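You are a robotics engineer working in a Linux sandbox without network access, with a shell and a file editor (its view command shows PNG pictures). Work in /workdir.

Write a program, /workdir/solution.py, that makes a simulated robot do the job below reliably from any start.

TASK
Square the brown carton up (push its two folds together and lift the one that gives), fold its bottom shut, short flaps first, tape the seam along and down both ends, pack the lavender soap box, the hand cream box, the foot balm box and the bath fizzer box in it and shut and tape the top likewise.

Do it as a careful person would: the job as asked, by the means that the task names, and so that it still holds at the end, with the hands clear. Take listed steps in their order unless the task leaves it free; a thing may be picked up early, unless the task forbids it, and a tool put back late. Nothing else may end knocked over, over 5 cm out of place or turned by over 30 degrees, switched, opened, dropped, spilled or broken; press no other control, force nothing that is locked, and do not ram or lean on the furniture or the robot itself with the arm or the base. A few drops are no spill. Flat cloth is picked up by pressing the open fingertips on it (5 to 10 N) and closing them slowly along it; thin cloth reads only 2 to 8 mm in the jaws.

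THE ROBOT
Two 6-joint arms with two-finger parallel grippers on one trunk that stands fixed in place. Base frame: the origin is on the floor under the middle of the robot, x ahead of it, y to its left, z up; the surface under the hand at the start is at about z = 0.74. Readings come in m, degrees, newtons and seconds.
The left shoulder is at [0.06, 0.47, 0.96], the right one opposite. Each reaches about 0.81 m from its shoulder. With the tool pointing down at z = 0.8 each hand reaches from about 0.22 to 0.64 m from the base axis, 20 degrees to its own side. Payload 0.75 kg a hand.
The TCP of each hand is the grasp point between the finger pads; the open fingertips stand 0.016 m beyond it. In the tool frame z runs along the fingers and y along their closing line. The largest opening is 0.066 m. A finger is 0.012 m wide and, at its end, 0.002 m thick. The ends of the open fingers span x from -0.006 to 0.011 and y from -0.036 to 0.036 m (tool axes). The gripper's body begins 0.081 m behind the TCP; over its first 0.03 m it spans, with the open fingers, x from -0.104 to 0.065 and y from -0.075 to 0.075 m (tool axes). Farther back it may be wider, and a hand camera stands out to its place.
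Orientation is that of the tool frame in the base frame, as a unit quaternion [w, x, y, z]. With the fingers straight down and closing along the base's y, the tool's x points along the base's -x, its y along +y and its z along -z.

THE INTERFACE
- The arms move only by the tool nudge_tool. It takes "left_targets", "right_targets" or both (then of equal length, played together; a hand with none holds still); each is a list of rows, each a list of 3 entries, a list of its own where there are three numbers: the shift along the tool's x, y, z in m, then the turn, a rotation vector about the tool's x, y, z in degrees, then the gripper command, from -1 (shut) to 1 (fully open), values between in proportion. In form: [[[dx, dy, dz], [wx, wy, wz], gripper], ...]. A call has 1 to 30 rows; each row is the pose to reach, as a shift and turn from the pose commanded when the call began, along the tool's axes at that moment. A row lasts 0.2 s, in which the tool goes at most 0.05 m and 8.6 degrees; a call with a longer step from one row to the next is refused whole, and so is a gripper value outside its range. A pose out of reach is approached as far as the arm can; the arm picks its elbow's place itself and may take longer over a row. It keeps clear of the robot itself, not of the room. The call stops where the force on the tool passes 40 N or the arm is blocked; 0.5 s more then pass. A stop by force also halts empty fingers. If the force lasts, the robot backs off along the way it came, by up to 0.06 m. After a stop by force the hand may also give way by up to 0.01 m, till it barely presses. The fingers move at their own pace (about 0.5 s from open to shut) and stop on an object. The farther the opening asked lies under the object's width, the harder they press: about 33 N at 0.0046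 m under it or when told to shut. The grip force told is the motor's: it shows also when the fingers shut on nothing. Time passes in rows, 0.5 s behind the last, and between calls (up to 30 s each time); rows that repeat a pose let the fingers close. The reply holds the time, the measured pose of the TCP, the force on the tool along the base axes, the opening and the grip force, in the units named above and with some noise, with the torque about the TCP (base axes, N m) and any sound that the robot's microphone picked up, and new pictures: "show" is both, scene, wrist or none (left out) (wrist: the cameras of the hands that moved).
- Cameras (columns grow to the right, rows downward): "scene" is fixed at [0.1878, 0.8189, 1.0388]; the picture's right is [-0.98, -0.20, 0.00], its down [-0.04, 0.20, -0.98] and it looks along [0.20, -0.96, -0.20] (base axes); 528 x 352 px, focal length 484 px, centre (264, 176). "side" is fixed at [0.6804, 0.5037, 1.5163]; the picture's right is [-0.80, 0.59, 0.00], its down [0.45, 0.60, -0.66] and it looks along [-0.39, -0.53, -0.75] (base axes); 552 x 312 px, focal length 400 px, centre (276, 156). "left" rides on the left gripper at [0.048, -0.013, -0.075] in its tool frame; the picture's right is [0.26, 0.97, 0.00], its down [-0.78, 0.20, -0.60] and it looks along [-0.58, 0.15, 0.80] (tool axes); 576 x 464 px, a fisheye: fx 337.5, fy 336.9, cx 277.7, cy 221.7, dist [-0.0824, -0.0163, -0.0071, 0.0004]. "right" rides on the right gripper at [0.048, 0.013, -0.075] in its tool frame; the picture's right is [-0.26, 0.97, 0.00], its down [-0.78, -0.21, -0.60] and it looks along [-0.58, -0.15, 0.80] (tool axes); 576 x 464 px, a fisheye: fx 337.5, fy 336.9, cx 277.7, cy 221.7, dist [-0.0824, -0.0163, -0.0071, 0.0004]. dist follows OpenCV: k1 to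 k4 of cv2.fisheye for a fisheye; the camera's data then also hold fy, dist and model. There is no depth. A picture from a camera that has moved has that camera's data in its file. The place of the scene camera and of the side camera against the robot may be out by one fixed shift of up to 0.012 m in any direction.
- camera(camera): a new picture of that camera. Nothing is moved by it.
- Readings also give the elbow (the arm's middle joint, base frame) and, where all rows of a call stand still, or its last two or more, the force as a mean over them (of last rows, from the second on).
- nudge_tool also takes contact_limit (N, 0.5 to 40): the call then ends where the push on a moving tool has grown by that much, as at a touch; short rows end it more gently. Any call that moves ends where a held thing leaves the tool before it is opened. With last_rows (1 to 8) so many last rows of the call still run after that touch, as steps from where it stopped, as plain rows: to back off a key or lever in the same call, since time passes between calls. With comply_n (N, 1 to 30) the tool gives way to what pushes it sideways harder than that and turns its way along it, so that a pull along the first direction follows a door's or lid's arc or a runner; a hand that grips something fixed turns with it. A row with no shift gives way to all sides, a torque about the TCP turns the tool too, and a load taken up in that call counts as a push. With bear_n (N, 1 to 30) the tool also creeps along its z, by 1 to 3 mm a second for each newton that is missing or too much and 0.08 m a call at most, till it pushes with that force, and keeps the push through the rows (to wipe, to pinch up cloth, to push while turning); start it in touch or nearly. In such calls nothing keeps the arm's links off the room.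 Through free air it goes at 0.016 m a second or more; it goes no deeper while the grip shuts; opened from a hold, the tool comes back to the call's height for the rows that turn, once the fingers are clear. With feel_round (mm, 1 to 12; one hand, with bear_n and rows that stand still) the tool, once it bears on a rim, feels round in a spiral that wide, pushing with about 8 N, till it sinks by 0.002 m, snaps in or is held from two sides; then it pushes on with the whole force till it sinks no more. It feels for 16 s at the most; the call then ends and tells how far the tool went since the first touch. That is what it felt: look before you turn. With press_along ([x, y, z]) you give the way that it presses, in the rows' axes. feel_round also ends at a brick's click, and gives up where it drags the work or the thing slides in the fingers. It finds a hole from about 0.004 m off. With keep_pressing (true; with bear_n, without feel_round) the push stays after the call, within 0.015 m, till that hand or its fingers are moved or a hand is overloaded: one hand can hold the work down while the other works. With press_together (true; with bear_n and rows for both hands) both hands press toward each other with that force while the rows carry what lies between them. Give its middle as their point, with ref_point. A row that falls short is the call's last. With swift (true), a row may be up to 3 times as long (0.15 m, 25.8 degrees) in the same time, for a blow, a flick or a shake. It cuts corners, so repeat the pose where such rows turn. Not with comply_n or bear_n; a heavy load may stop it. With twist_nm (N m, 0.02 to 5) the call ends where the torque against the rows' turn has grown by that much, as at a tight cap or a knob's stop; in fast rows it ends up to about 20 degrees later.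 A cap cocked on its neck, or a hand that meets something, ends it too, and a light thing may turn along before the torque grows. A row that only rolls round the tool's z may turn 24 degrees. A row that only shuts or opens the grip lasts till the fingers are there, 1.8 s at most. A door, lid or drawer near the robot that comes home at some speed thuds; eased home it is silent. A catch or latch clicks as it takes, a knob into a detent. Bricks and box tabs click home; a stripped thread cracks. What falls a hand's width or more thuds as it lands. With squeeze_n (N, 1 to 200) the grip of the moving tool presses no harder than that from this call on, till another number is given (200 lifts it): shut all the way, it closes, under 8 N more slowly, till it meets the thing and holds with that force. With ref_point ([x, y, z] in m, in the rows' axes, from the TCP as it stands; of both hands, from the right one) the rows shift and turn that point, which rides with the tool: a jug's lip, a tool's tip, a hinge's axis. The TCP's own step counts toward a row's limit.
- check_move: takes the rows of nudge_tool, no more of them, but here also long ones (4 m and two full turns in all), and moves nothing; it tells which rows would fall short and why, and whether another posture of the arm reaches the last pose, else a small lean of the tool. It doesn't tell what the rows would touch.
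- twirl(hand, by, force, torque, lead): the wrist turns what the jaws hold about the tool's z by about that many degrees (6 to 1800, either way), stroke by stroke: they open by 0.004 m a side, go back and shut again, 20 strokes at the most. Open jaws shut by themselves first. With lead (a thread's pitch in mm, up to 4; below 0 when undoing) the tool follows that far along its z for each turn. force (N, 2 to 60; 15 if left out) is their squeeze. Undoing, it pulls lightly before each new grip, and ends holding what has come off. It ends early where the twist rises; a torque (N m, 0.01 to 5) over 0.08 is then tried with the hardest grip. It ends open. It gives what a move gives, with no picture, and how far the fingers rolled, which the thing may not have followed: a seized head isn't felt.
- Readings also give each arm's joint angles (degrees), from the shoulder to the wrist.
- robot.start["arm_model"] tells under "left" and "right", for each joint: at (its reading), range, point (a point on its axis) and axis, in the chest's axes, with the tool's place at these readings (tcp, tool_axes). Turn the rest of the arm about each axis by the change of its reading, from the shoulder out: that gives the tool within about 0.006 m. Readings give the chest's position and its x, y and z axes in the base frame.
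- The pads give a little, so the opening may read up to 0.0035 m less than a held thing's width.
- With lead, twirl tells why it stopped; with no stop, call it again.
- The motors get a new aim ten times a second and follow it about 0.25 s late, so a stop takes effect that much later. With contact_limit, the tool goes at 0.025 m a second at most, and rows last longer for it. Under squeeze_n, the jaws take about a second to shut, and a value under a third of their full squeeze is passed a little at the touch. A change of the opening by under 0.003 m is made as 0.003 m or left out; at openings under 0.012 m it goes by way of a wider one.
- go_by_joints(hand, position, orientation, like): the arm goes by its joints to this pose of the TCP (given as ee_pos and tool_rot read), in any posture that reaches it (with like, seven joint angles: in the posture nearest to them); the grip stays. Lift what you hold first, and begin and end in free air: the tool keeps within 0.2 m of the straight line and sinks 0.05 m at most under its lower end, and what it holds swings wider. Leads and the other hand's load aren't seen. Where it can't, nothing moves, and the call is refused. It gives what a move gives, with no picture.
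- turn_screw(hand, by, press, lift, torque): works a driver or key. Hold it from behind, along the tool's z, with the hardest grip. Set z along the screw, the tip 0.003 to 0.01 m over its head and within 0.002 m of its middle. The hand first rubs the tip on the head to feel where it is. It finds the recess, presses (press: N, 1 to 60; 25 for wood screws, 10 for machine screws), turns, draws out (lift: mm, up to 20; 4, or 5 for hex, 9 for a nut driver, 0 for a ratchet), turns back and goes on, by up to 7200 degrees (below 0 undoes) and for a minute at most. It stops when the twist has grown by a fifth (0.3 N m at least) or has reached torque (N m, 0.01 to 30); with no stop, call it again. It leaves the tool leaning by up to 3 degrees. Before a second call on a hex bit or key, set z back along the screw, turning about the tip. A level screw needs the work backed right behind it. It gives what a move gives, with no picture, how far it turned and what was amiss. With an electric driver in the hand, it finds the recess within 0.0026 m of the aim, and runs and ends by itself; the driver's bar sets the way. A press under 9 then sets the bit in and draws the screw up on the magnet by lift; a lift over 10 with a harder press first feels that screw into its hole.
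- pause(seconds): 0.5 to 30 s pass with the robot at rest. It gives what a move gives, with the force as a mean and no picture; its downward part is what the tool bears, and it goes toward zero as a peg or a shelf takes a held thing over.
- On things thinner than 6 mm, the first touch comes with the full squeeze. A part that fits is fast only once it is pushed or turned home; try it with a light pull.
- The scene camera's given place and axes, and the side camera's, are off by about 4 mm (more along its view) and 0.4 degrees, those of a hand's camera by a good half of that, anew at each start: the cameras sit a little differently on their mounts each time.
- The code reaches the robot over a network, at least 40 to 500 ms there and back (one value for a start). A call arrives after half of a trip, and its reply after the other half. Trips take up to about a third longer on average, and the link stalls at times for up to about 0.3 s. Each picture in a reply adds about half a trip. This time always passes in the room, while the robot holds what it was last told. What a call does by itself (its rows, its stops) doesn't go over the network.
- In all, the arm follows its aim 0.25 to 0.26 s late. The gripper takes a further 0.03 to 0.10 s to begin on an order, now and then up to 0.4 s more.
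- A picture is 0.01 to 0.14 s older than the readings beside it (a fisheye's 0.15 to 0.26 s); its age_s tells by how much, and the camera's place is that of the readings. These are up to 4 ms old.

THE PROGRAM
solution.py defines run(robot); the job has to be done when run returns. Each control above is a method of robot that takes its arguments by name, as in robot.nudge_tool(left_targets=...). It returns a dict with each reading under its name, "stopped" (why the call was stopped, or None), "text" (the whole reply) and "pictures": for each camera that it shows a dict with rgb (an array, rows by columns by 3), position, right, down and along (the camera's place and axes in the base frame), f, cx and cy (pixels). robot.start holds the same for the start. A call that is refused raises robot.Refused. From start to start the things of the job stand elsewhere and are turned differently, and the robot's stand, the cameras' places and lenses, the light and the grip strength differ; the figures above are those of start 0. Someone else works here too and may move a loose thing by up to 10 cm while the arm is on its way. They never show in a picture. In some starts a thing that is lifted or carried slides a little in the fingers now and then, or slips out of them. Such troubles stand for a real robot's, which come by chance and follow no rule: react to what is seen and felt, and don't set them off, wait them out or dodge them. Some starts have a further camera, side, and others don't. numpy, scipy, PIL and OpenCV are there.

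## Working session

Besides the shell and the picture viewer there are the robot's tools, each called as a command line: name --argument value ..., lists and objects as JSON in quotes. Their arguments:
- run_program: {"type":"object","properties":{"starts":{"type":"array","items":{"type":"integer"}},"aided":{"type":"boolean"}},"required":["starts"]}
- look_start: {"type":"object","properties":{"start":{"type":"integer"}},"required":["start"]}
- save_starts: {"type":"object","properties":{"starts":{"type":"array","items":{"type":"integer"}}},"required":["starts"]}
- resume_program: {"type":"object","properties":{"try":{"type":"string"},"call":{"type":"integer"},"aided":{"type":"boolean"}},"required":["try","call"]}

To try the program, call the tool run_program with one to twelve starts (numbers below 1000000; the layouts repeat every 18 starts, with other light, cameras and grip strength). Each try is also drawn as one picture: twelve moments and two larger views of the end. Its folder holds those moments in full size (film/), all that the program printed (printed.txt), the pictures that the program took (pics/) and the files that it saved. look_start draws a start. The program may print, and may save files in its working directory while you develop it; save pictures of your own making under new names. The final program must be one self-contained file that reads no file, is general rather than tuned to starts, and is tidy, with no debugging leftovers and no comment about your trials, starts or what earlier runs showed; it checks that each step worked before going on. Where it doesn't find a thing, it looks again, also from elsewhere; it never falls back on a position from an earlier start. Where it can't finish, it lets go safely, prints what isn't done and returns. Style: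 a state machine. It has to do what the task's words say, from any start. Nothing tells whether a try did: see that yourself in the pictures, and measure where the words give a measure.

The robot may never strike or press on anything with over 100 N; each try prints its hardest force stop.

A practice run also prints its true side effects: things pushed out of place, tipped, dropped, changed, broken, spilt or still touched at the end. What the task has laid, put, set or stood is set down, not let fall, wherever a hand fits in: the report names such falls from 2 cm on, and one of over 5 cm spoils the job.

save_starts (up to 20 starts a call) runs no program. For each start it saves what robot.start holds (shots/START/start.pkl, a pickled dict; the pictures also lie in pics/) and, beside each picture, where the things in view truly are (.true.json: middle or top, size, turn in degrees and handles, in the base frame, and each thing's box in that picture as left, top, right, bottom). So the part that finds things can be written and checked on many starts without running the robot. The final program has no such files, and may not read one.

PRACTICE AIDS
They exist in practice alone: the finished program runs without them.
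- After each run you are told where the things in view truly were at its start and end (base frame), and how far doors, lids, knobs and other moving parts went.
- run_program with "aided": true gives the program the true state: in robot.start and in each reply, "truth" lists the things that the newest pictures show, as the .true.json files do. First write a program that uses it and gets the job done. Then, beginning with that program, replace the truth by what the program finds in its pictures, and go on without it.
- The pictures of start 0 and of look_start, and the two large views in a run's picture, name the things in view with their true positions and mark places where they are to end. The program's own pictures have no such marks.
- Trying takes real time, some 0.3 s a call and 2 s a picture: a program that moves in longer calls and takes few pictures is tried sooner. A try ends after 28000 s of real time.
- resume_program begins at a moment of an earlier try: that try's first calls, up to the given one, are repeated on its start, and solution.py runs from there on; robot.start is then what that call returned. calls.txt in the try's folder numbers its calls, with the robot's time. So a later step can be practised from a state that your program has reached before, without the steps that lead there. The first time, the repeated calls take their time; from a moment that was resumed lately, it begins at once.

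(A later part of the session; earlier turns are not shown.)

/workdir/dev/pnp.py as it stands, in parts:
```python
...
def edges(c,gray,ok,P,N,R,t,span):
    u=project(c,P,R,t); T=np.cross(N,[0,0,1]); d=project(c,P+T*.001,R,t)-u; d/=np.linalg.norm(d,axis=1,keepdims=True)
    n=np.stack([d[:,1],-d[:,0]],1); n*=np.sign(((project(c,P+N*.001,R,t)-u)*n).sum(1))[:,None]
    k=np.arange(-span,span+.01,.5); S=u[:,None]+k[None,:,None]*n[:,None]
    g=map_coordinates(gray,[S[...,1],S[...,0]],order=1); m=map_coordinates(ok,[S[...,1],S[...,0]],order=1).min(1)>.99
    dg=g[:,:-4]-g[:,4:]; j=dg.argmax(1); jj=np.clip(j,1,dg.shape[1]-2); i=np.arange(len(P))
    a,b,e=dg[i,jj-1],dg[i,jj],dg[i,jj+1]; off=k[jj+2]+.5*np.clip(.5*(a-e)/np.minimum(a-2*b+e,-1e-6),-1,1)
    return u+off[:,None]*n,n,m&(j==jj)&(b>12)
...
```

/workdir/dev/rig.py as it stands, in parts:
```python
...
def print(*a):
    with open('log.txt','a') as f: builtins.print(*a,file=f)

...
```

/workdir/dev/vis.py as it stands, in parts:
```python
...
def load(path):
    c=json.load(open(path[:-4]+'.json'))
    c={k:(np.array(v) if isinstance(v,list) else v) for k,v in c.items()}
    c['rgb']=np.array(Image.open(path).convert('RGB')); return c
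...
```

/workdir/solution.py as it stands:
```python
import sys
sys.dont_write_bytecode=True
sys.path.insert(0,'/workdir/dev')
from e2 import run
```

```bash
cd /workdir; mkdir -p src; cat > src/10_geometry.py <<'E'
import re

import cv2
import numpy as np
from scipy.ndimage import map_coordinates
from scipy.optimize import least_squares, minimize
from scipy.spatial.transform import Rotation

TABLE = 0.74
HANDS = ("left", "right")


class Trouble(Exception):
    """A step did not work and cannot be put right where it stands."""


# ---------------------------------------------------------------- geometry

def vec(*values):
    return np.array(values, float)


def unit(v):
    return v / np.linalg.norm(v, axis=-1, keepdims=True)


def wrap(angle):
    return (angle + 180) % 360 - 180


def cos_sin(angle):
    return np.cos(np.radians(angle)), np.sin(np.radians(angle))


def rot_x(angle):
    c, s = cos_sin(angle)
    return np.array([[1, 0, 0], [0, c, -s], [0, s, c]])


def rot_y(angle):
    c, s = cos_sin(angle)
    return np.array([[c, 0, s], [0, 1, 0], [-s, 0, c]])


def rot_z(angle):
    c, s = cos_sin(angle)
    return np.array([[c, -s, 0], [s, c, 0], [0, 0, 1]])


def from_rotvec(v):
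    return Rotation.from_rotvec(v, degrees=True).as_matrix()


def to_rotvec(R):
    return Rotation.from_matrix(R).as_rotvec(degrees=True)


class Pose:
    """A rigid placement. pose @ pose composes, pose @ points maps points."""

    def __init__(self, p=(0, 0, 0), R=None):
        self.p = np.array(p, float)
        self.R = np.eye(3) if R is None else R

    def __matmul__(self, other):
        if isinstance(other, Pose):
            return Pose(self.p + self.R @ other.p, self.R @ other.R)
        return self.p + np.asarray(other, float) @ self.R.T

    def inv(self):
        return Pose(-self.R.T @ self.p, self.R.T)

    def shifted(self, *shift):
        return Pose(self.p + np.ravel(shift), self.R)

    def toward(self, other, t):
        return Pose(self.p + t * (other.p - self.p), self.R @ from_rotvec(t * to_rotvec(self.R.T @ other.R)))

    def gap(self, other):
        """Distance and angle to another pose."""
        return np.linalg.norm(other.p - self.p), np.linalg.norm(to_rotvec(self.R.T @ other.R))

    @property
    def yaw(self):
        return np.degrees(np.arctan2(self.R[1, 0], self.R[0, 0]))


def on_table(x, y, yaw):
    return Pose((x, y, TABLE), rot_z(yaw))


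def aim(heading, tilt=0.0, roll=0.0):
    """Tool axes: fingers tilted from straight down toward a heading, then rolled about themselves."""
    return rot_z(heading) @ rot_y(-tilt) @ np.diag([-1.0, 1, -1]) @ rot_z(roll)


def placed(point, R, at):
    """The tool pose that brings a point of the tool to a place."""
    return Pose(np.array(at, float) - R @ np.array(point, float), R)


# -------------------------------------------------------------- kinematics

SHOULDER = {"left": vec(0.06, 0.47, 0.96), "right": vec(0.06, -0.47, 0.96)}
JOINT_SIGN = {"left": vec(-1, 1, 1, -1, 1, -1), "right": vec(1, 1, 1, 1, 1, 1)}
JOINT_RANGE = np.array([[-175, 175], [-104, 70], [2, 178], [-175, 175], [-105, 126], [-175, 175]], float)
UPPER_ARM, FOREARM, HAND = vec(0.06, 0, 0.3), 0.3, 0.2


def links(hand, q):
    """Elbow, wrist and tool pose at these joint angles."""
    elbow = SHOULDER[hand] + rot_z(q[0]) @ rot_y(q[1]) @ UPPER_ARM
    forearm = rot_z(q[0]) @ rot_y(q[1] + q[2])
    wrist = elbow + FOREARM * forearm[:, 2]
    R = forearm @ rot_z(q[3]) @ rot_y(q[4]) @ rot_z(q[5])
    return elbow, wrist, Pose(wrist + HAND * R[:, 2], R)


def forward(hand, q):
    return links(hand, q)[2]


def inverse(hand, pose, near=None):
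    """Joint angles for a tool pose, in the posture nearest to `near`; None if out of reach."""
    w = pose.p - HAND * pose.R[:, 2] - SHOULDER[hand]
    upper, span = np.linalg.norm(UPPER_ARM), np.linalg.norm(w)
    if not 0.05 < span < upper + FOREARM - 1e-3:
        return None
    crook = np.arctan2(UPPER_ARM[0], UPPER_ARM[2])
    at_shoulder = np.arccos((upper ** 2 + span ** 2 - FOREARM ** 2) / (2 * upper * span))
    at_elbow = np.arccos((upper ** 2 + FOREARM ** 2 - span ** 2) / (2 * upper * FOREARM))
    arm = np.degrees([np.arctan2(w[1], w[0]),
                      np.arctan2(np.hypot(w[0], w[1]), w[2]) - at_shoulder - crook,
                      np.pi - at_elbow + crook])
    M = (rot_z(arm[0]) @ rot_y(arm[1] + arm[2])).T @ pose.R
    wrist = np.degrees([np.arctan2(M[1, 2], M[0, 2]), np.arccos(np.clip(M[2, 2], -1, 1)), np.arctan2(M[2, 1], -M[2, 0])])
    if near is None:
        return np.r_[arm, wrist]
    postures = [np.r_[arm, near[3:] + wrap(x - near[3:])] for x in (wrist, wrist * (1, -1, 1) + (180, 0, 180))]
    return min(postures, key=lambda q: np.abs(q - near).sum())


def joint_margin(q):
    """Degrees left to the nearest joint stop."""
    return -99.0 if q is None else min((q - JOINT_RANGE[:, 0]).min(), (JOINT_RANGE[:, 1] - q).min())


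def gravity_load(hand, q):
    """The arm's own weight as torque about the shoulder and the elbow."""
    elbow, wrist, tool = links(hand, q)
    out = vec(*cos_sin(q[0]), 0)
    masses = [(0.8, (SHOULDER[hand] + elbow) / 2), (0.7, (elbow + wrist) / 2), (0.9, wrist + 0.08 * tool.R[:, 2])]
    return (9.8 * sum(m * (c - SHOULDER[hand]) @ out for m, c in masses),
            9.8 * sum(m * (c - elbow) @ out for m, c in masses[1:]))
E
cat > src/20_motion.py <<'E'


# ------------------------------------------------------------------ motion

ROW_TIME, ROW_SHIFT, ROW_TURN = 0.2, 0.04, 6.5
OPEN, SHUT = 0.066, 0.0
FINGERTIP = vec(0.003, 0, 0.016)


class Arm:
    """One arm. Poses are true ones; `errors` tells how the motors' readings differ from them."""

    def __init__(self, hand, reply):
        self.hand = hand
        self.errors = np.zeros(15)
        self.reply = reply
        self.sent = self.read_pose()
        self.opening = OPEN
        self.trim = np.zeros(6)
        self.drift = np.zeros(6)
        self.q = self.joints()

    def read_pose(self):
        w, x, y, z = self.reply[self.hand + "_tool_rot"]
        return Pose(self.reply[self.hand + "_ee_pos"], Rotation.from_quat([x, y, z, w]).as_matrix())

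    def read_joints(self):
        told = np.delete(self.reply[self.hand + "_joint angles"], 2) * JOINT_SIGN[self.hand]
        q = inverse(self.hand, self.read_pose(), told)
        return q if q is not None and np.abs(q - told).max() < 1 else told

    def joints(self):
        return self.read_joints() + self.errors[:6]

    def place(self, q):
        return forward(self.hand, q).shifted(self.errors[6:9])

    def solve(self, pose, near=None):
        return inverse(self.hand, pose.shifted(-self.errors[6:9]), near)

    @property
    def pose(self):
        """Where the tool is."""
        return self.place(self.joints())

    @property
    def target(self):
        """Where the tool was last asked to be."""
        return self.place(self.q)

    @property
    def width(self):
        return self.reply[self.hand + "_width"]

    @property
    def force(self):
        return np.array(self.reply[self.hand + "_ft_force"])

    def lag(self, q):
        """How far the joints are expected to rest from their command, by weight and friction."""
        shoulder, elbow = gravity_load(self.hand, q)
        sag = vec(0, 0.09 * shoulder - 0.05, -0.07 * elbow, 0.3, 0.2, -0.1)
        friction = vec(0.05, 0.15 + 0.05 * abs(shoulder), 0.2, 0.1, 0.15, 0.1)
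        return sag - friction * self.drift

    def command(self, q):
        """The pose to send so that the joints come to q."""
        self.drift = np.clip(self.drift + (q - self.q) / 0.25, -1, 1)
        self.q = q
        return forward(self.hand, q - self.errors[:6] - self.lag(q) + self.trim)

    def halted(self, sent):
        """Take over the pose at which a call was stopped."""
        self.sent = sent
        q = inverse(self.hand, sent, self.read_joints())
        q = (self.read_joints() if q is None else q) + self.errors[:6] - self.trim
        self.q = q + self.lag(q)


class Rig:
    """The two arms and their cameras."""

    def __init__(self, robot):
        self.robot = robot
        self.arms = {hand: Arm(hand, robot.start) for hand in HANDS}
        self.left, self.right = self.arms["left"], self.arms["right"]
        self.mounts = {hand: self.arms[hand].read_pose().inv() @ camera_pose(robot.start["pictures"][hand])
                       for hand in HANDS}

    def call(self, name, **arguments):
        reply = getattr(self.robot, name)(**arguments)
        for arm in self.arms.values():
            if arm.hand + "_ee_pos" in reply:
                arm.reply = reply
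        return reply

    def wait(self, seconds=0.5):
        self.call("pause", seconds=seconds)

    def look(self, hand):
        """A picture from a hand's camera."""
        arm = self.arms[hand]
        picture = self.call("camera", camera=hand)["pictures"][hand]
        return View(picture, hand, arm.read_joints(), arm.read_pose().inv() @ camera_pose(picture), arm.errors)

    def play(self, tracks, **options):
        """Run rows of (joints, opening) for one or both hands. Returns why it stopped, or None."""
        count = len(next(iter(tracks.values())))
        for first in range(0, count, 24):
            rows, sent = {}, {}
            for hand, track in tracks.items():
                arm, part = self.arms[hand], track[first:first + 24]
                sent[hand] = [arm.sent] + [arm.command(q) for q, _ in part]
                steps = [arm.sent.inv() @ pose for pose in sent[hand][1:]]
                rows[hand + "_targets"] = [[s.p.tolist(), to_rotvec(s.R).tolist(), float(np.clip(2 * w / OPEN - 1, -1, 1))]
                                           for s, (_, w) in zip(steps, part)]
                arm.sent, arm.opening = sent[hand][-1], part[-1][1]
            reply = self.call("nudge_tool", **rows, **options)
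            if reply["stopped"]:
                for hand in tracks:
                    self.arms[hand].halted(self.stopped_at(self.arms[hand], sent[hand], reply["text"]))
                return reply["stopped"]
        return None

    @staticmethod
    def stopped_at(arm, poses, text):
        """The commanded pose after a stop: the measured one, or the point on the rows' line nearest to it."""
        here = arm.read_pose()
        row = re.search(r"in row (\d+)", text)
        if "on the row's line" not in text or not row:
            return here
        poses, nearest = poses[:int(row.group(1)) + 1], []
        for a, b in zip(poses, poses[1:]):
            step = b.p - a.p
            nearest.append(a.toward(b, np.clip((here.p - a.p) @ step / (step @ step + 1e-12), 0, 1)))
        return min(nearest, key=lambda pose: np.linalg.norm(pose.p - here.p))

    def move(self, left=None, right=None, speed=0.12, turn=30.0, hold=0, opening=None, **options):
        """Straight lines through poses (one, or a list) for one or both hands, in step with each other."""
        paths = {hand: path if isinstance(path, list) else [path]
                 for hand, path in zip(HANDS, (left, right)) if path is not None}
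        tracks = {hand: [] for hand in paths}
        last = {hand: self.arms[hand].target for hand in paths}
        for k in range(max(map(len, paths.values()))):
            goal = {hand: path[min(k, len(path) - 1)] for hand, path in paths.items()}
            distance, angle = np.max([last[hand].gap(goal[hand]) for hand in paths], axis=0)
            count = max(1, int(np.ceil(max(distance / min(speed * ROW_TIME, ROW_SHIFT * 0.8),
                                           angle / min(turn * ROW_TIME, ROW_TURN)) - 1e-3)))
            for hand, track in tracks.items():
                arm = self.arms[hand]
                for i in range(count):
                    q = arm.solve(last[hand].toward(goal[hand], (i + 1) / count), track[-1][0] if track else arm.q)
                    if joint_margin(q - arm.errors[:6] if q is not None else None) < 0:
                        raise Trouble(f"the {hand} hand cannot reach {np.round(goal[hand].p, 3)}")
                    track.append((q, arm.opening if opening is None else opening))
            last = goal
        return self.play({hand: track + track[-1:] * hold for hand, track in tracks.items()}, **options)

    def swing(self, hand, postures, pace=1.0, **options):
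        """Go by the joints through these postures."""
        arm, track = self.arms[hand], []
        last = arm.q
        for q in postures:
            fine = [arm.place(last + (q - last) * t) for t in np.linspace(0, 1, 9)]
            distance, angle = 8 * np.max([a.gap(b) for a, b in zip(fine, fine[1:])], axis=0)
            count = int(np.ceil(max(distance / (ROW_SHIFT * 0.8), angle / ROW_TURN, np.abs(q - last).max() / 8, 1) / pace))
            track += [(last + (q - last) * (i + 1) / count, arm.opening) for i in range(count)]
            last = q
        return self.play({hand: track}, **options)

    def grip(self, hand, opening, hold=4, **options):
        return self.play({hand: [(self.arms[hand].q, opening)] * hold}, **options)

    def settle(self, *hands, within=0.0015):
        """In free air: trim the command till the tool rests where it was asked to."""
        for _ in range(4):
            off = [self.arms[hand] for hand in hands]
            off = [arm for arm in off if np.any(np.array(arm.pose.gap(arm.target)) > (within, 0.7))]
            if not off:
                return
            for arm in off:
                arm.trim = np.clip(arm.trim + 0.8 * (arm.q - arm.joints()), -2.5, 2.5)
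            self.play({arm.hand: [(arm.q, arm.opening)] * 2 for arm in off})

    def resync(self, hand):
        """In free air: make the commanded pose known again after a stop."""
        arm = self.arms[hand]
        arm.trim = np.zeros(6)
        arm.sent = arm.command(arm.q)
        x, y, z, w = Rotation.from_matrix(arm.sent.R).as_quat()
        like = np.insert((arm.q - arm.errors[:6]) * JOINT_SIGN[hand], 2, 0)
        self.call("go_by_joints", hand=hand, position=arm.sent.p.tolist(),
                  orientation=[float(v) for v in (w, x, y, z)], like=like.tolist())
E
cat > src/30_camera.py <<'E'


# ----------------------------------------------------------------- cameras

def camera_pose(picture):
    axes = np.array([picture["right"], picture["down"], picture["along"]]).T
    return Pose(picture["position"], Rotation.from_matrix(axes).as_matrix())


def true_camera(hand, joints, mount, errors):
    """A hand camera's place, from the joints as read and the arm's errors."""
    tool = forward(hand, joints + errors[:6]).shifted(errors[6:9])
    return tool @ Pose(mount.p + errors[9:12], from_rotvec(errors[12:15]) @ mount.R)


class View:
    """A picture from a hand's fisheye camera, with the place it was taken from."""

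    def __init__(self, picture, hand, joints, mount, errors):
        self.rgb = np.asarray(picture["rgb"])
        self.focal = vec(picture["f"], picture["fy"])
        self.centre = vec(picture["cx"], picture["cy"])
        self.dist = np.array(picture["dist"], float)
        self.hand, self.joints, self.mount = hand, joints, mount
        self.pose = true_camera(hand, joints, mount, errors)
        self.clear = self.unobstructed()

    def bend(self, angle):
        t = np.minimum(angle, 1.25) ** 2
        k = self.dist
        return 1 + t * (k[0] + t * (k[1] + t * (k[2] + t * k[3])))

    def project(self, points, pose=None):
        q = (pose or self.pose).inv() @ points
        radius = np.hypot(q[..., 0], q[..., 1]) + 1e-12
        angle = np.arctan2(radius, q[..., 2])
        return self.centre + self.focal * q[..., :2] * (angle * self.bend(angle) / radius)[..., None]

    def rays(self, pixels):
        q = (np.asarray(pixels, float) - self.centre) / self.focal
        radius = np.linalg.norm(q, axis=-1) + 1e-12
        angle = radius
        for _ in range(10):
            angle = radius / self.bend(angle)
        local = np.concatenate([q * (np.sin(angle) / radius)[..., None], np.cos(angle)[..., None]], -1)
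        return local @ self.pose.R.T

    def unobstructed(self):
        """1 where the picture shows the room, 0 on the open fingers and outside the lens's circle."""
        mask = np.zeros(self.rgb.shape[:2], np.uint8)
        cv2.circle(mask, tuple(int(v) for v in self.centre), 305, 1, -1)
        for side in (-1, 1):
            outline = [(x, side * y, z) for x, y, z in FINGER_CORNERS]
            hull = cv2.convexHull(self.project(outline, self.mount).astype(np.int32))
            cv2.fillConvexPoly(mask, hull, 0)
            cv2.polylines(mask, [hull], True, 0, 26)
        mask[:2] = mask[-2:] = mask[:, :2] = mask[:, -2:] = 0
        return mask

    def sample(self, image, points, pose=None):
        """An image's values at a grid of points in the room."""
        pixels = self.project(points, pose).astype(np.float32)
        return cv2.remap(image, pixels[..., 0], pixels[..., 1], cv2.INTER_LINEAR)


FINGER_CORNERS = [(-0.003, 0.033, 0.016), (0.009, 0.033, 0.016), (0.009, 0.036, 0.016), (-0.003, 0.036, 0.016),
                  (-0.024, 0.034, -0.05), (0.032, 0.036, -0.045), (0.032, 0.058, -0.045), (-0.024, 0.058, -0.05),
                  (0.02, 0.058, -0.07), (-0.017, 0.058, -0.075), (-0.017, 0.038, -0.075)]


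def plan_grid(frame, xs, ys, height):
    """Points of a level grid in a frame; rows follow y, columns x."""
    x, y = np.meshgrid(xs, ys)
    return frame @ np.stack([x, y, np.full_like(x, height)], -1)


def find_edges(view, image, points, outward, span, pose=None):
    """For points on a model's edges, the strongest fall of the image across each edge, within span pixels."""
    along = np.cross(outward, vec(0, 0, 1))
    pixels = view.project(points, pose)
    tangent = unit(view.project(points + 0.001 * along, pose) - pixels)
    normal = np.stack([tangent[:, 1], -tangent[:, 0]], 1)
    normal *= np.sign(((view.project(points + 0.001 * outward, pose) - pixels) * normal).sum(1))[:, None]
    steps = np.arange(-span, span + 0.01, 0.5)
    lines = pixels[:, None] + steps[None, :, None] * normal[:, None]
    values = map_coordinates(image, [lines[..., 1], lines[..., 0]], order=1)
    seen = map_coordinates(view.clear, [lines[..., 1], lines[..., 0]], order=0).min(1) > 0
    fall = values[:, :-4] - values[:, 4:]
    best = fall.argmax(1)
    inner, rows = np.clip(best, 1, fall.shape[1] - 2), np.arange(len(points))
    a, b, c = (fall[rows, inner + k] for k in (-1, 0, 1))
    offset = steps[inner + 2] + 0.5 * np.clip(0.5 * (a - c) / np.minimum(a - 2 * b + c, -1e-6), -1, 1)
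    return pixels + offset[:, None] * normal, normal, seen & (best == inner) & (b > 12)
E
cat > src/40_flat.py <<'E'


# --------------------------------------------------------- the flat carton
# Its frame lies on the table under the middle of the front wall, which faces down. x runs from the near fold
# (front wall to left wall) to the far fold (right wall to back wall); the bottom flaps lie toward -y.

LENGTH, WIDTH, HEIGHT, FLAP, BOARD = 0.2, 0.14, 0.101, 0.07, 0.0035
NEAR_FOLD, FAR_FOLD, FLAT_TOP = -0.1, 0.239, 0.0125
FLAT_MIDDLE = vec(0.0695, 0, FLAT_TOP)


def flat_edges():
    """Points on the upper layer's edges, their outward normals, and which of them lie on the slots."""
    lines = [((-0.1, -0.042), (-0.1, 0.042), (-1, 0), False), ((0.239, -0.046), (0.239, 0.046), (1, 0), False)]
    for s in (1, -1):
        lines += [((-0.09, s * 0.1175), (0.03, s * 0.1175), (0, s), False),
                  ((0.048, s * 0.121), (0.23, s * 0.121), (0, s), False),
                  ((-0.097, s * 0.056), (-0.097, s * 0.112), (-1, 0), False),
                  ((0.236, s * 0.056), (0.236, s * 0.115), (1, 0), False),
                  ((0.0364, s * 0.056), (0.0364, s * 0.112), (1, 0), True),
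                  ((0.0418, s * 0.056), (0.0418, s * 0.115), (-1, 0), True)]
    points, outward, slot = [], [], []
    for a, b, normal, is_slot in lines:
        for x, y in np.linspace(a, b, int(np.hypot(b[0] - a[0], b[1] - a[1]) / 0.006)):
            points.append((x, y, np.interp(x, (-0.1, 0.039), (0.0075, FLAT_TOP))))
            outward.append((*normal, 0))
            slot.append(is_slot)
    return np.array(points), np.array(outward, float), np.array(slot)


def card_mask(rgb):
    """1 on what has the colour of lit card."""
    r, g, b = cv2.GaussianBlur(rgb, (0, 0), 1.0).astype(np.float32).transpose(2, 0, 1)
    return ((r > 95) & (r > g - 6) & (r - b > 0.1 * r) & (g > 0.68 * r) & (b > 0.33 * r)).astype(np.float32)


def flat_guesses(view, middle=None):
    """The best matches of the flat carton's outline on the table, in its two senses."""
    step, reach = 0.005, 0.42 if middle is None else 0.31
    centre = on_table(*((0.4, -0.2) if middle is None else middle[:2]), 0)
    axis = np.arange(-reach, reach, step)
    grid = plan_grid(centre, axis, axis, FLAT_TOP)
    evidence = view.sample((2 * card_mask(view.rgb) - 1) * view.clear, grid)
    x, y = np.meshgrid(*[np.arange(-46, 47) * step] * 2)
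    best = (-np.inf, None)
    for yaw in range(-180, 0, 3):
        c, s = cos_sin(yaw)
        outside = np.maximum(np.abs(c * x + s * y) - 0.168, np.abs(c * y - s * x) - 0.12)
        kernel = (0.5 * (outside < 0) + 0.5 * (np.abs(outside + 0.0125) < 0.0125) - (np.abs(outside - 0.0125) < 0.0125))
        score = cv2.filter2D(evidence, -1, kernel.astype(np.float32), borderType=cv2.BORDER_CONSTANT)
        if score.max() > best[0]:
            best = (score.max(), grid[np.unravel_index(score.argmax(), score.shape)], yaw)
    return [on_table(*best[1][:2], best[2] + turn) @ Pose((-FLAT_MIDDLE[0], 0, 0)) for turn in (0, 180)]


def camera_over_flat(view, guess):
    """Fit the camera to the flat carton's edges. Returns its pose in the carton's frame and the edge points that fit."""
    points, outward, slot = flat_edges()
    image = cv2.GaussianBlur(view.rgb[..., 0].astype(np.float32), (0, 0), 0.7)
    start, x = guess.inv() @ view.pose, np.zeros(6)

    def pose(x):
        return Pose(start.p + x[3:], from_rotvec(x[:3]) @ start.R)

    def misfit(x):
        across = ((view.project(points[used], pose(x)) - found[used]) * normal[used]).sum(1)
        return np.r_[across, x[:3] / 6, x[3:] / 0.03]

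    for span in (20, 14, 8, 8, 4, 3, 3):
        found, normal, used = find_edges(view, image, points, outward, span, pose(x))
        used &= ~slot | (span < 6)
        x = least_squares(misfit, x, loss="soft_l1", f_scale=span / 8, max_nfev=12).x
    fits = np.zeros(len(points), bool)
    fits[used] = np.abs(misfit(x)[:-6]) < 1.2
    return pose(x), fits


def sight_flat(view, middle=None):
    """The camera's pose in the flat carton's frame, or None where the picture doesn't show enough of it."""
    _, outward, slot = flat_edges()
    seen = [camera_over_flat(view, guess) for guess in flat_guesses(view, middle)]
    pose, fits = max(seen, key=lambda s: s[1].sum() + 3 * s[1][slot].sum())
    sides = [(fits & ~slot & (outward @ n > 0.5)).sum() for n in ((1, 0, 0), (-1, 0, 0), (0, 1, 0), (0, -1, 0))]
    return pose if fits.sum() > 85 and fits[slot].sum() > 8 and sorted(sides)[1] > 6 else None


# ------------------------------------------------------------- calibration

ERROR_SPREAD = vec(0.6, 0.6, 0.6, 4, 4, 4, 0.015, 0.015, 0.015, 0.003, 0.003, 0.003, 0.3, 0.3, 0.3)
USUAL_POSTURE = {"left": vec(-50, 25, 85, 0, 70, -50), "right": vec(35, 20, 95, 0, 65, 35)}


def fit_errors(sightings):
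    """Both arms' errors from (view, camera in the carton's frame, number of the carton's place).

    Returns the errors by hand, the carton's places and each sighting's misfit."""
    numbers = sorted({n for _, _, n in sightings})

    def unpack(x):
        errors = {hand: x[15 * i:15 * i + 15] * ERROR_SPREAD for i, hand in enumerate(HANDS)}
        return errors, {n: on_table(*x[30 + 3 * i:33 + 3 * i] * (0.01, 0.01, 1)) for i, n in enumerate(numbers)}

    def misfit(x):
        errors, places = unpack(x)
        rows = []
        for view, camera, n in sightings:
            told = places[n].inv() @ true_camera(view.hand, view.joints, view.mount, errors[view.hand])
            off = told @ camera.inv()
            rows += [(off @ FLAT_MIDDLE - FLAT_MIDDLE) / 0.0008, to_rotvec(off.R) / 0.2]
        for hand, q in USUAL_POSTURE.items():
            rows.append((forward(hand, q + errors[hand][:6]).p + errors[hand][6:9] - forward(hand, q).p) / 0.005)
        return np.concatenate(rows + [x[:30]])

    first = [next(view.pose @ camera.inv() for view, camera, k in sightings if k == n) for n in numbers]
    x = np.r_[np.zeros(30), np.ravel([(*100 * place.p[:2], place.yaw) for place in first])]
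    for loss in ("linear", "soft_l1"):
        x = least_squares(misfit, x, loss=loss, f_scale=2.0, max_nfev=8).x
    return *unpack(x), np.linalg.norm(misfit(x)[:6 * len(sightings)].reshape(-1, 6), axis=1)
E
cat > tmp/build.sh <<'E'
#!/bin/bash
cd /workdir; cat src/*.py > dev/sol.py
E
chmod +x tmp/build.sh; tmp/build.sh
cat > tmp/t1.py <<'E'
import sys,pickle,time; sys.path.insert(0,'/workdir/dev')
from sol import *
from PIL import Image
np.set_printoptions(precision=2,suppress=True,linewidth=170)
for run in ('006_start1','004_start10'):
    d=pickle.load(open(f'/workdir/runs/{run}/cal.pkl','rb')); S=[]; t0=time.time(); ims=[]
    for x in d['data']:
        rp=Pose(*x['pose']); v=View(x['cam'],x['h'],inverse(x['h'],rp,x['q']),rp.inv()@camera_pose(x['cam']),np.zeros(15))
        c=sight_flat(v)
        if c is not None: S.append((v,c,0))
        if len(ims)<1 or (x['h']=='left' and len(ims)<2): ims.append(v.rgb//2+(v.clear[...,None]*100).astype(np.uint8))
    print(len(S),len(d['data']),time.time()-t0); t0=time.time()
    e,pl,m=fit_errors(S); print(time.time()-t0,np.sort(m)[[len(m)//2,-4,-3,-2,-1]],pl[0].p*1e3,pl[0].yaw,d['truth']['brown carton']['centre'])
    for h in e: print(h,e[h]*np.r_[[1]*6,[1e3]*6,[1]*3])
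Image.fromarray(np.hstack(ims)).save('/workdir/tmp/a.png')
E
python3 tmp/t1.py
```

```text
49 52 8.389034748077393
1.3895366191864014 [1.8  4.3  4.35 4.85 6.23] [444.12 -46.52 740.  ] -105.12123217415349 [0.446, -0.038, 0.742]
left [-0.07 -0.68  0.22 -2.65  2.32 -1.71 14.74 -1.73 -3.97  1.09  0.18 -2.37  0.15 -0.18 -0.02]
right [  0.65   0.22  -0.04  -4.22  -3.77  -2.88 -17.38   0.12   2.11   2.51  -0.05  -3.9   -0.2   -0.14  -0.01]
40 44 6.721656322479248
1.2368333339691162 [ 1.57  5.32  6.71  7.8  14.79] [ 360.25 -144.25  740.  ] -74.95853375957172 [0.361, -0.142, 0.742]
left [-0.03 -1.03 -0.   -3.45 -2.1  -3.96  4.36 11.66 -6.07 -5.79  0.66  4.62  0.01  0.19 -0.02]
right [ 0.29  0.38 -0.36 -0.27 -0.66  0.72 -3.54 -2.26  1.9  -1.52  0.6  -0.87  0.17 -0.06 -0.  ]
```

View /workdir/tmp/a.png

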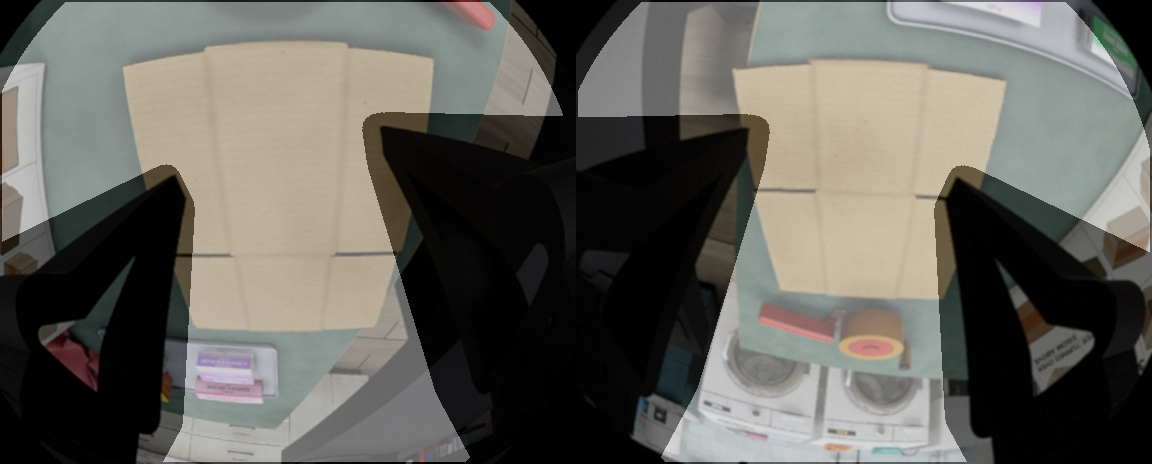

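```bash
cd /workdir && ls -la . src dev tmp runs && cat tmp/build.sh tmp/use.sh
```

```text
.:
total 48
drwxr-xr-x 10 agent agent 4096 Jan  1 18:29 .
drwxr-xr-x 22 root  root  4096 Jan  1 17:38 ..
drwxr-xr-x  2 agent agent 4096 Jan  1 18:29 dev
drwxr-xr-x  2 agent agent 4096 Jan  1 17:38 pics
drwxr-xr-x  8 agent agent 4096 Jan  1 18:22 runs
drwxr-xr-x 20 agent agent 4096 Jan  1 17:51 shots
drwxr-xr-x  2 agent agent 4096 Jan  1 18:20 snaps
-rw-r--r--  1 agent agent   93 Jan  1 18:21 solution.py
drwxr-xr-x  2 agent agent 4096 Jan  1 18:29 src
drwxr-xr-x  3 agent agent 4096 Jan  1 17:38 start0
drwxr-xr-x  2 agent agent 4096 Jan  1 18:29 tmp

dev:
total 60
drwxr-xr-x  2 agent agent  4096 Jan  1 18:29 .
drwxr-xr-x 10 agent agent  4096 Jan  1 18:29 ..
-rw-r--r--  1 agent agent  1212 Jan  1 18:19 e1.py
-rw-r--r--  1 agent agent  2041 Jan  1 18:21 e2.py
-rw-r--r--  1 agent agent  1999 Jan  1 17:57 kin.py
-rw-r--r--  1 agent agent  2070 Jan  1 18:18 pnp.py
-rw-r--r--  1 agent agent  5658 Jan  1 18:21 rig.py
-rw-r--r--  1 agent agent 24535 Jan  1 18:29 sol.py
-rw-r--r--  1 agent agent  1910 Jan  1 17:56 vis.py

runs:
total 32
drwxr-xr-x  8 agent agent 4096 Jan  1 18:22 .
drwxr-xr-x 10 agent agent 4096 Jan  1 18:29 ..
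drwxr-xr-x  4 agent agent 4096 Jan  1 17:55 002_start2
drwxr-xr-x  4 agent agent 4096 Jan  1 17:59 003_start1
drwxr-xr-x  4 agent agent 4096 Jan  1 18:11 004_start10
drwxr-xr-x  4 agent agent 4096 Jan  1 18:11 004_start15
drwxr-xr-x  4 agent agent 4096 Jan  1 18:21 005_start1
drwxr-xr-x  4 agent agent 4096 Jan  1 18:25 006_start1

src:
total 44
drwxr-xr-x  2 agent agent 4096 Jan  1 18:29 .
drwxr-xr-x 10 agent agent 4096 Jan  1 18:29 ..
-rw-r--r--  1 agent agent 5135 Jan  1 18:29 10_geometry.py
-rw-r--r--  1 agent agent 8748 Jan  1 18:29 20_motion.py
-rw-r--r--  1 agent agent 4498 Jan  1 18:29 30_camera.py
-rw-r--r--  1 agent agent 6154 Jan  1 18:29 40_flat.py

tmp:
total 136188
drwxr-xr-x  2 agent agent     4096 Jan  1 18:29 .
drwxr-xr-x 10 agent agent     4096 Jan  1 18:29 ..
-rw-r--r--  1 agent agent 35610611 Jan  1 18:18 004_start10.pkl
-rw-r--r--  1 agent agent 35607475 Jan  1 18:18 004_start15.pkl
-rw-r--r--  1 agent agent 42137892 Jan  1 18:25 006_start1.pkl
-rw-r--r--  1 agent agent   541729 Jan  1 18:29 a.png
-rw-r--r--  1 agent agent  1487666 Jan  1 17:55 b.png
-rwxr-xr-x  1 agent agent       51 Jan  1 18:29 build.sh
-rw-r--r--  1 agent agent     1223 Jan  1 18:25 c1.py
-rw-r--r--  1 agent agent     2224 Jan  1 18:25 c2.py
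-rw-r--r--  1 agent agent     2343 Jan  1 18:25 c3.py
-rw-r--r--  1 agent agent     1403 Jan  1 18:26 c4.py
-rw-r--r--  1 agent agent      635 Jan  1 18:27 kp.py
-rw-r--r--  1 agent agent     1854 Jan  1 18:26 lag.py
-rw-r--r--  1 agent agent  3317563 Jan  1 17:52 m_left0.png
-rw-r--r--  1 agent agent  3402594 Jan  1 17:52 m_left1.png
-rw-r--r--  1 agent agent  3297444 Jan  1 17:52 m_right0.png
-rw-r--r--  1 agent agent  3379637 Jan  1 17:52 m_right1.png
-rw-r--r--  1 agent agent  2722110 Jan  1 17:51 m_scene0.png
-rw-r--r--  1 agent agent  2662413 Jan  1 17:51 m_scene1.png
-rw-r--r--  1 agent agent  2566435 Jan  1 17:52 m_side0.png
-rw-r--r--  1 agent agent  2632656 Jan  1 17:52 m_side1.png
-rw-r--r--  1 agent agent      609 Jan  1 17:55 mont.py
-rw-r--r--  1 agent agent      780 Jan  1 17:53 summ.py
-rw-r--r--  1 agent agent      949 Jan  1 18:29 t1.py
-rwxr-xr-x  1 agent agent      142 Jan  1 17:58 use.sh
#!/bin/bash
cd /workdir; cat src/*.py > dev/sol.py
#!/bin/bash
printf "import sys\nsys.dont_write_bytecode=True\nsys.path.insert(0,'/workdir/dev')\nfrom $1 import run\n" > /workdir/solution.py
```

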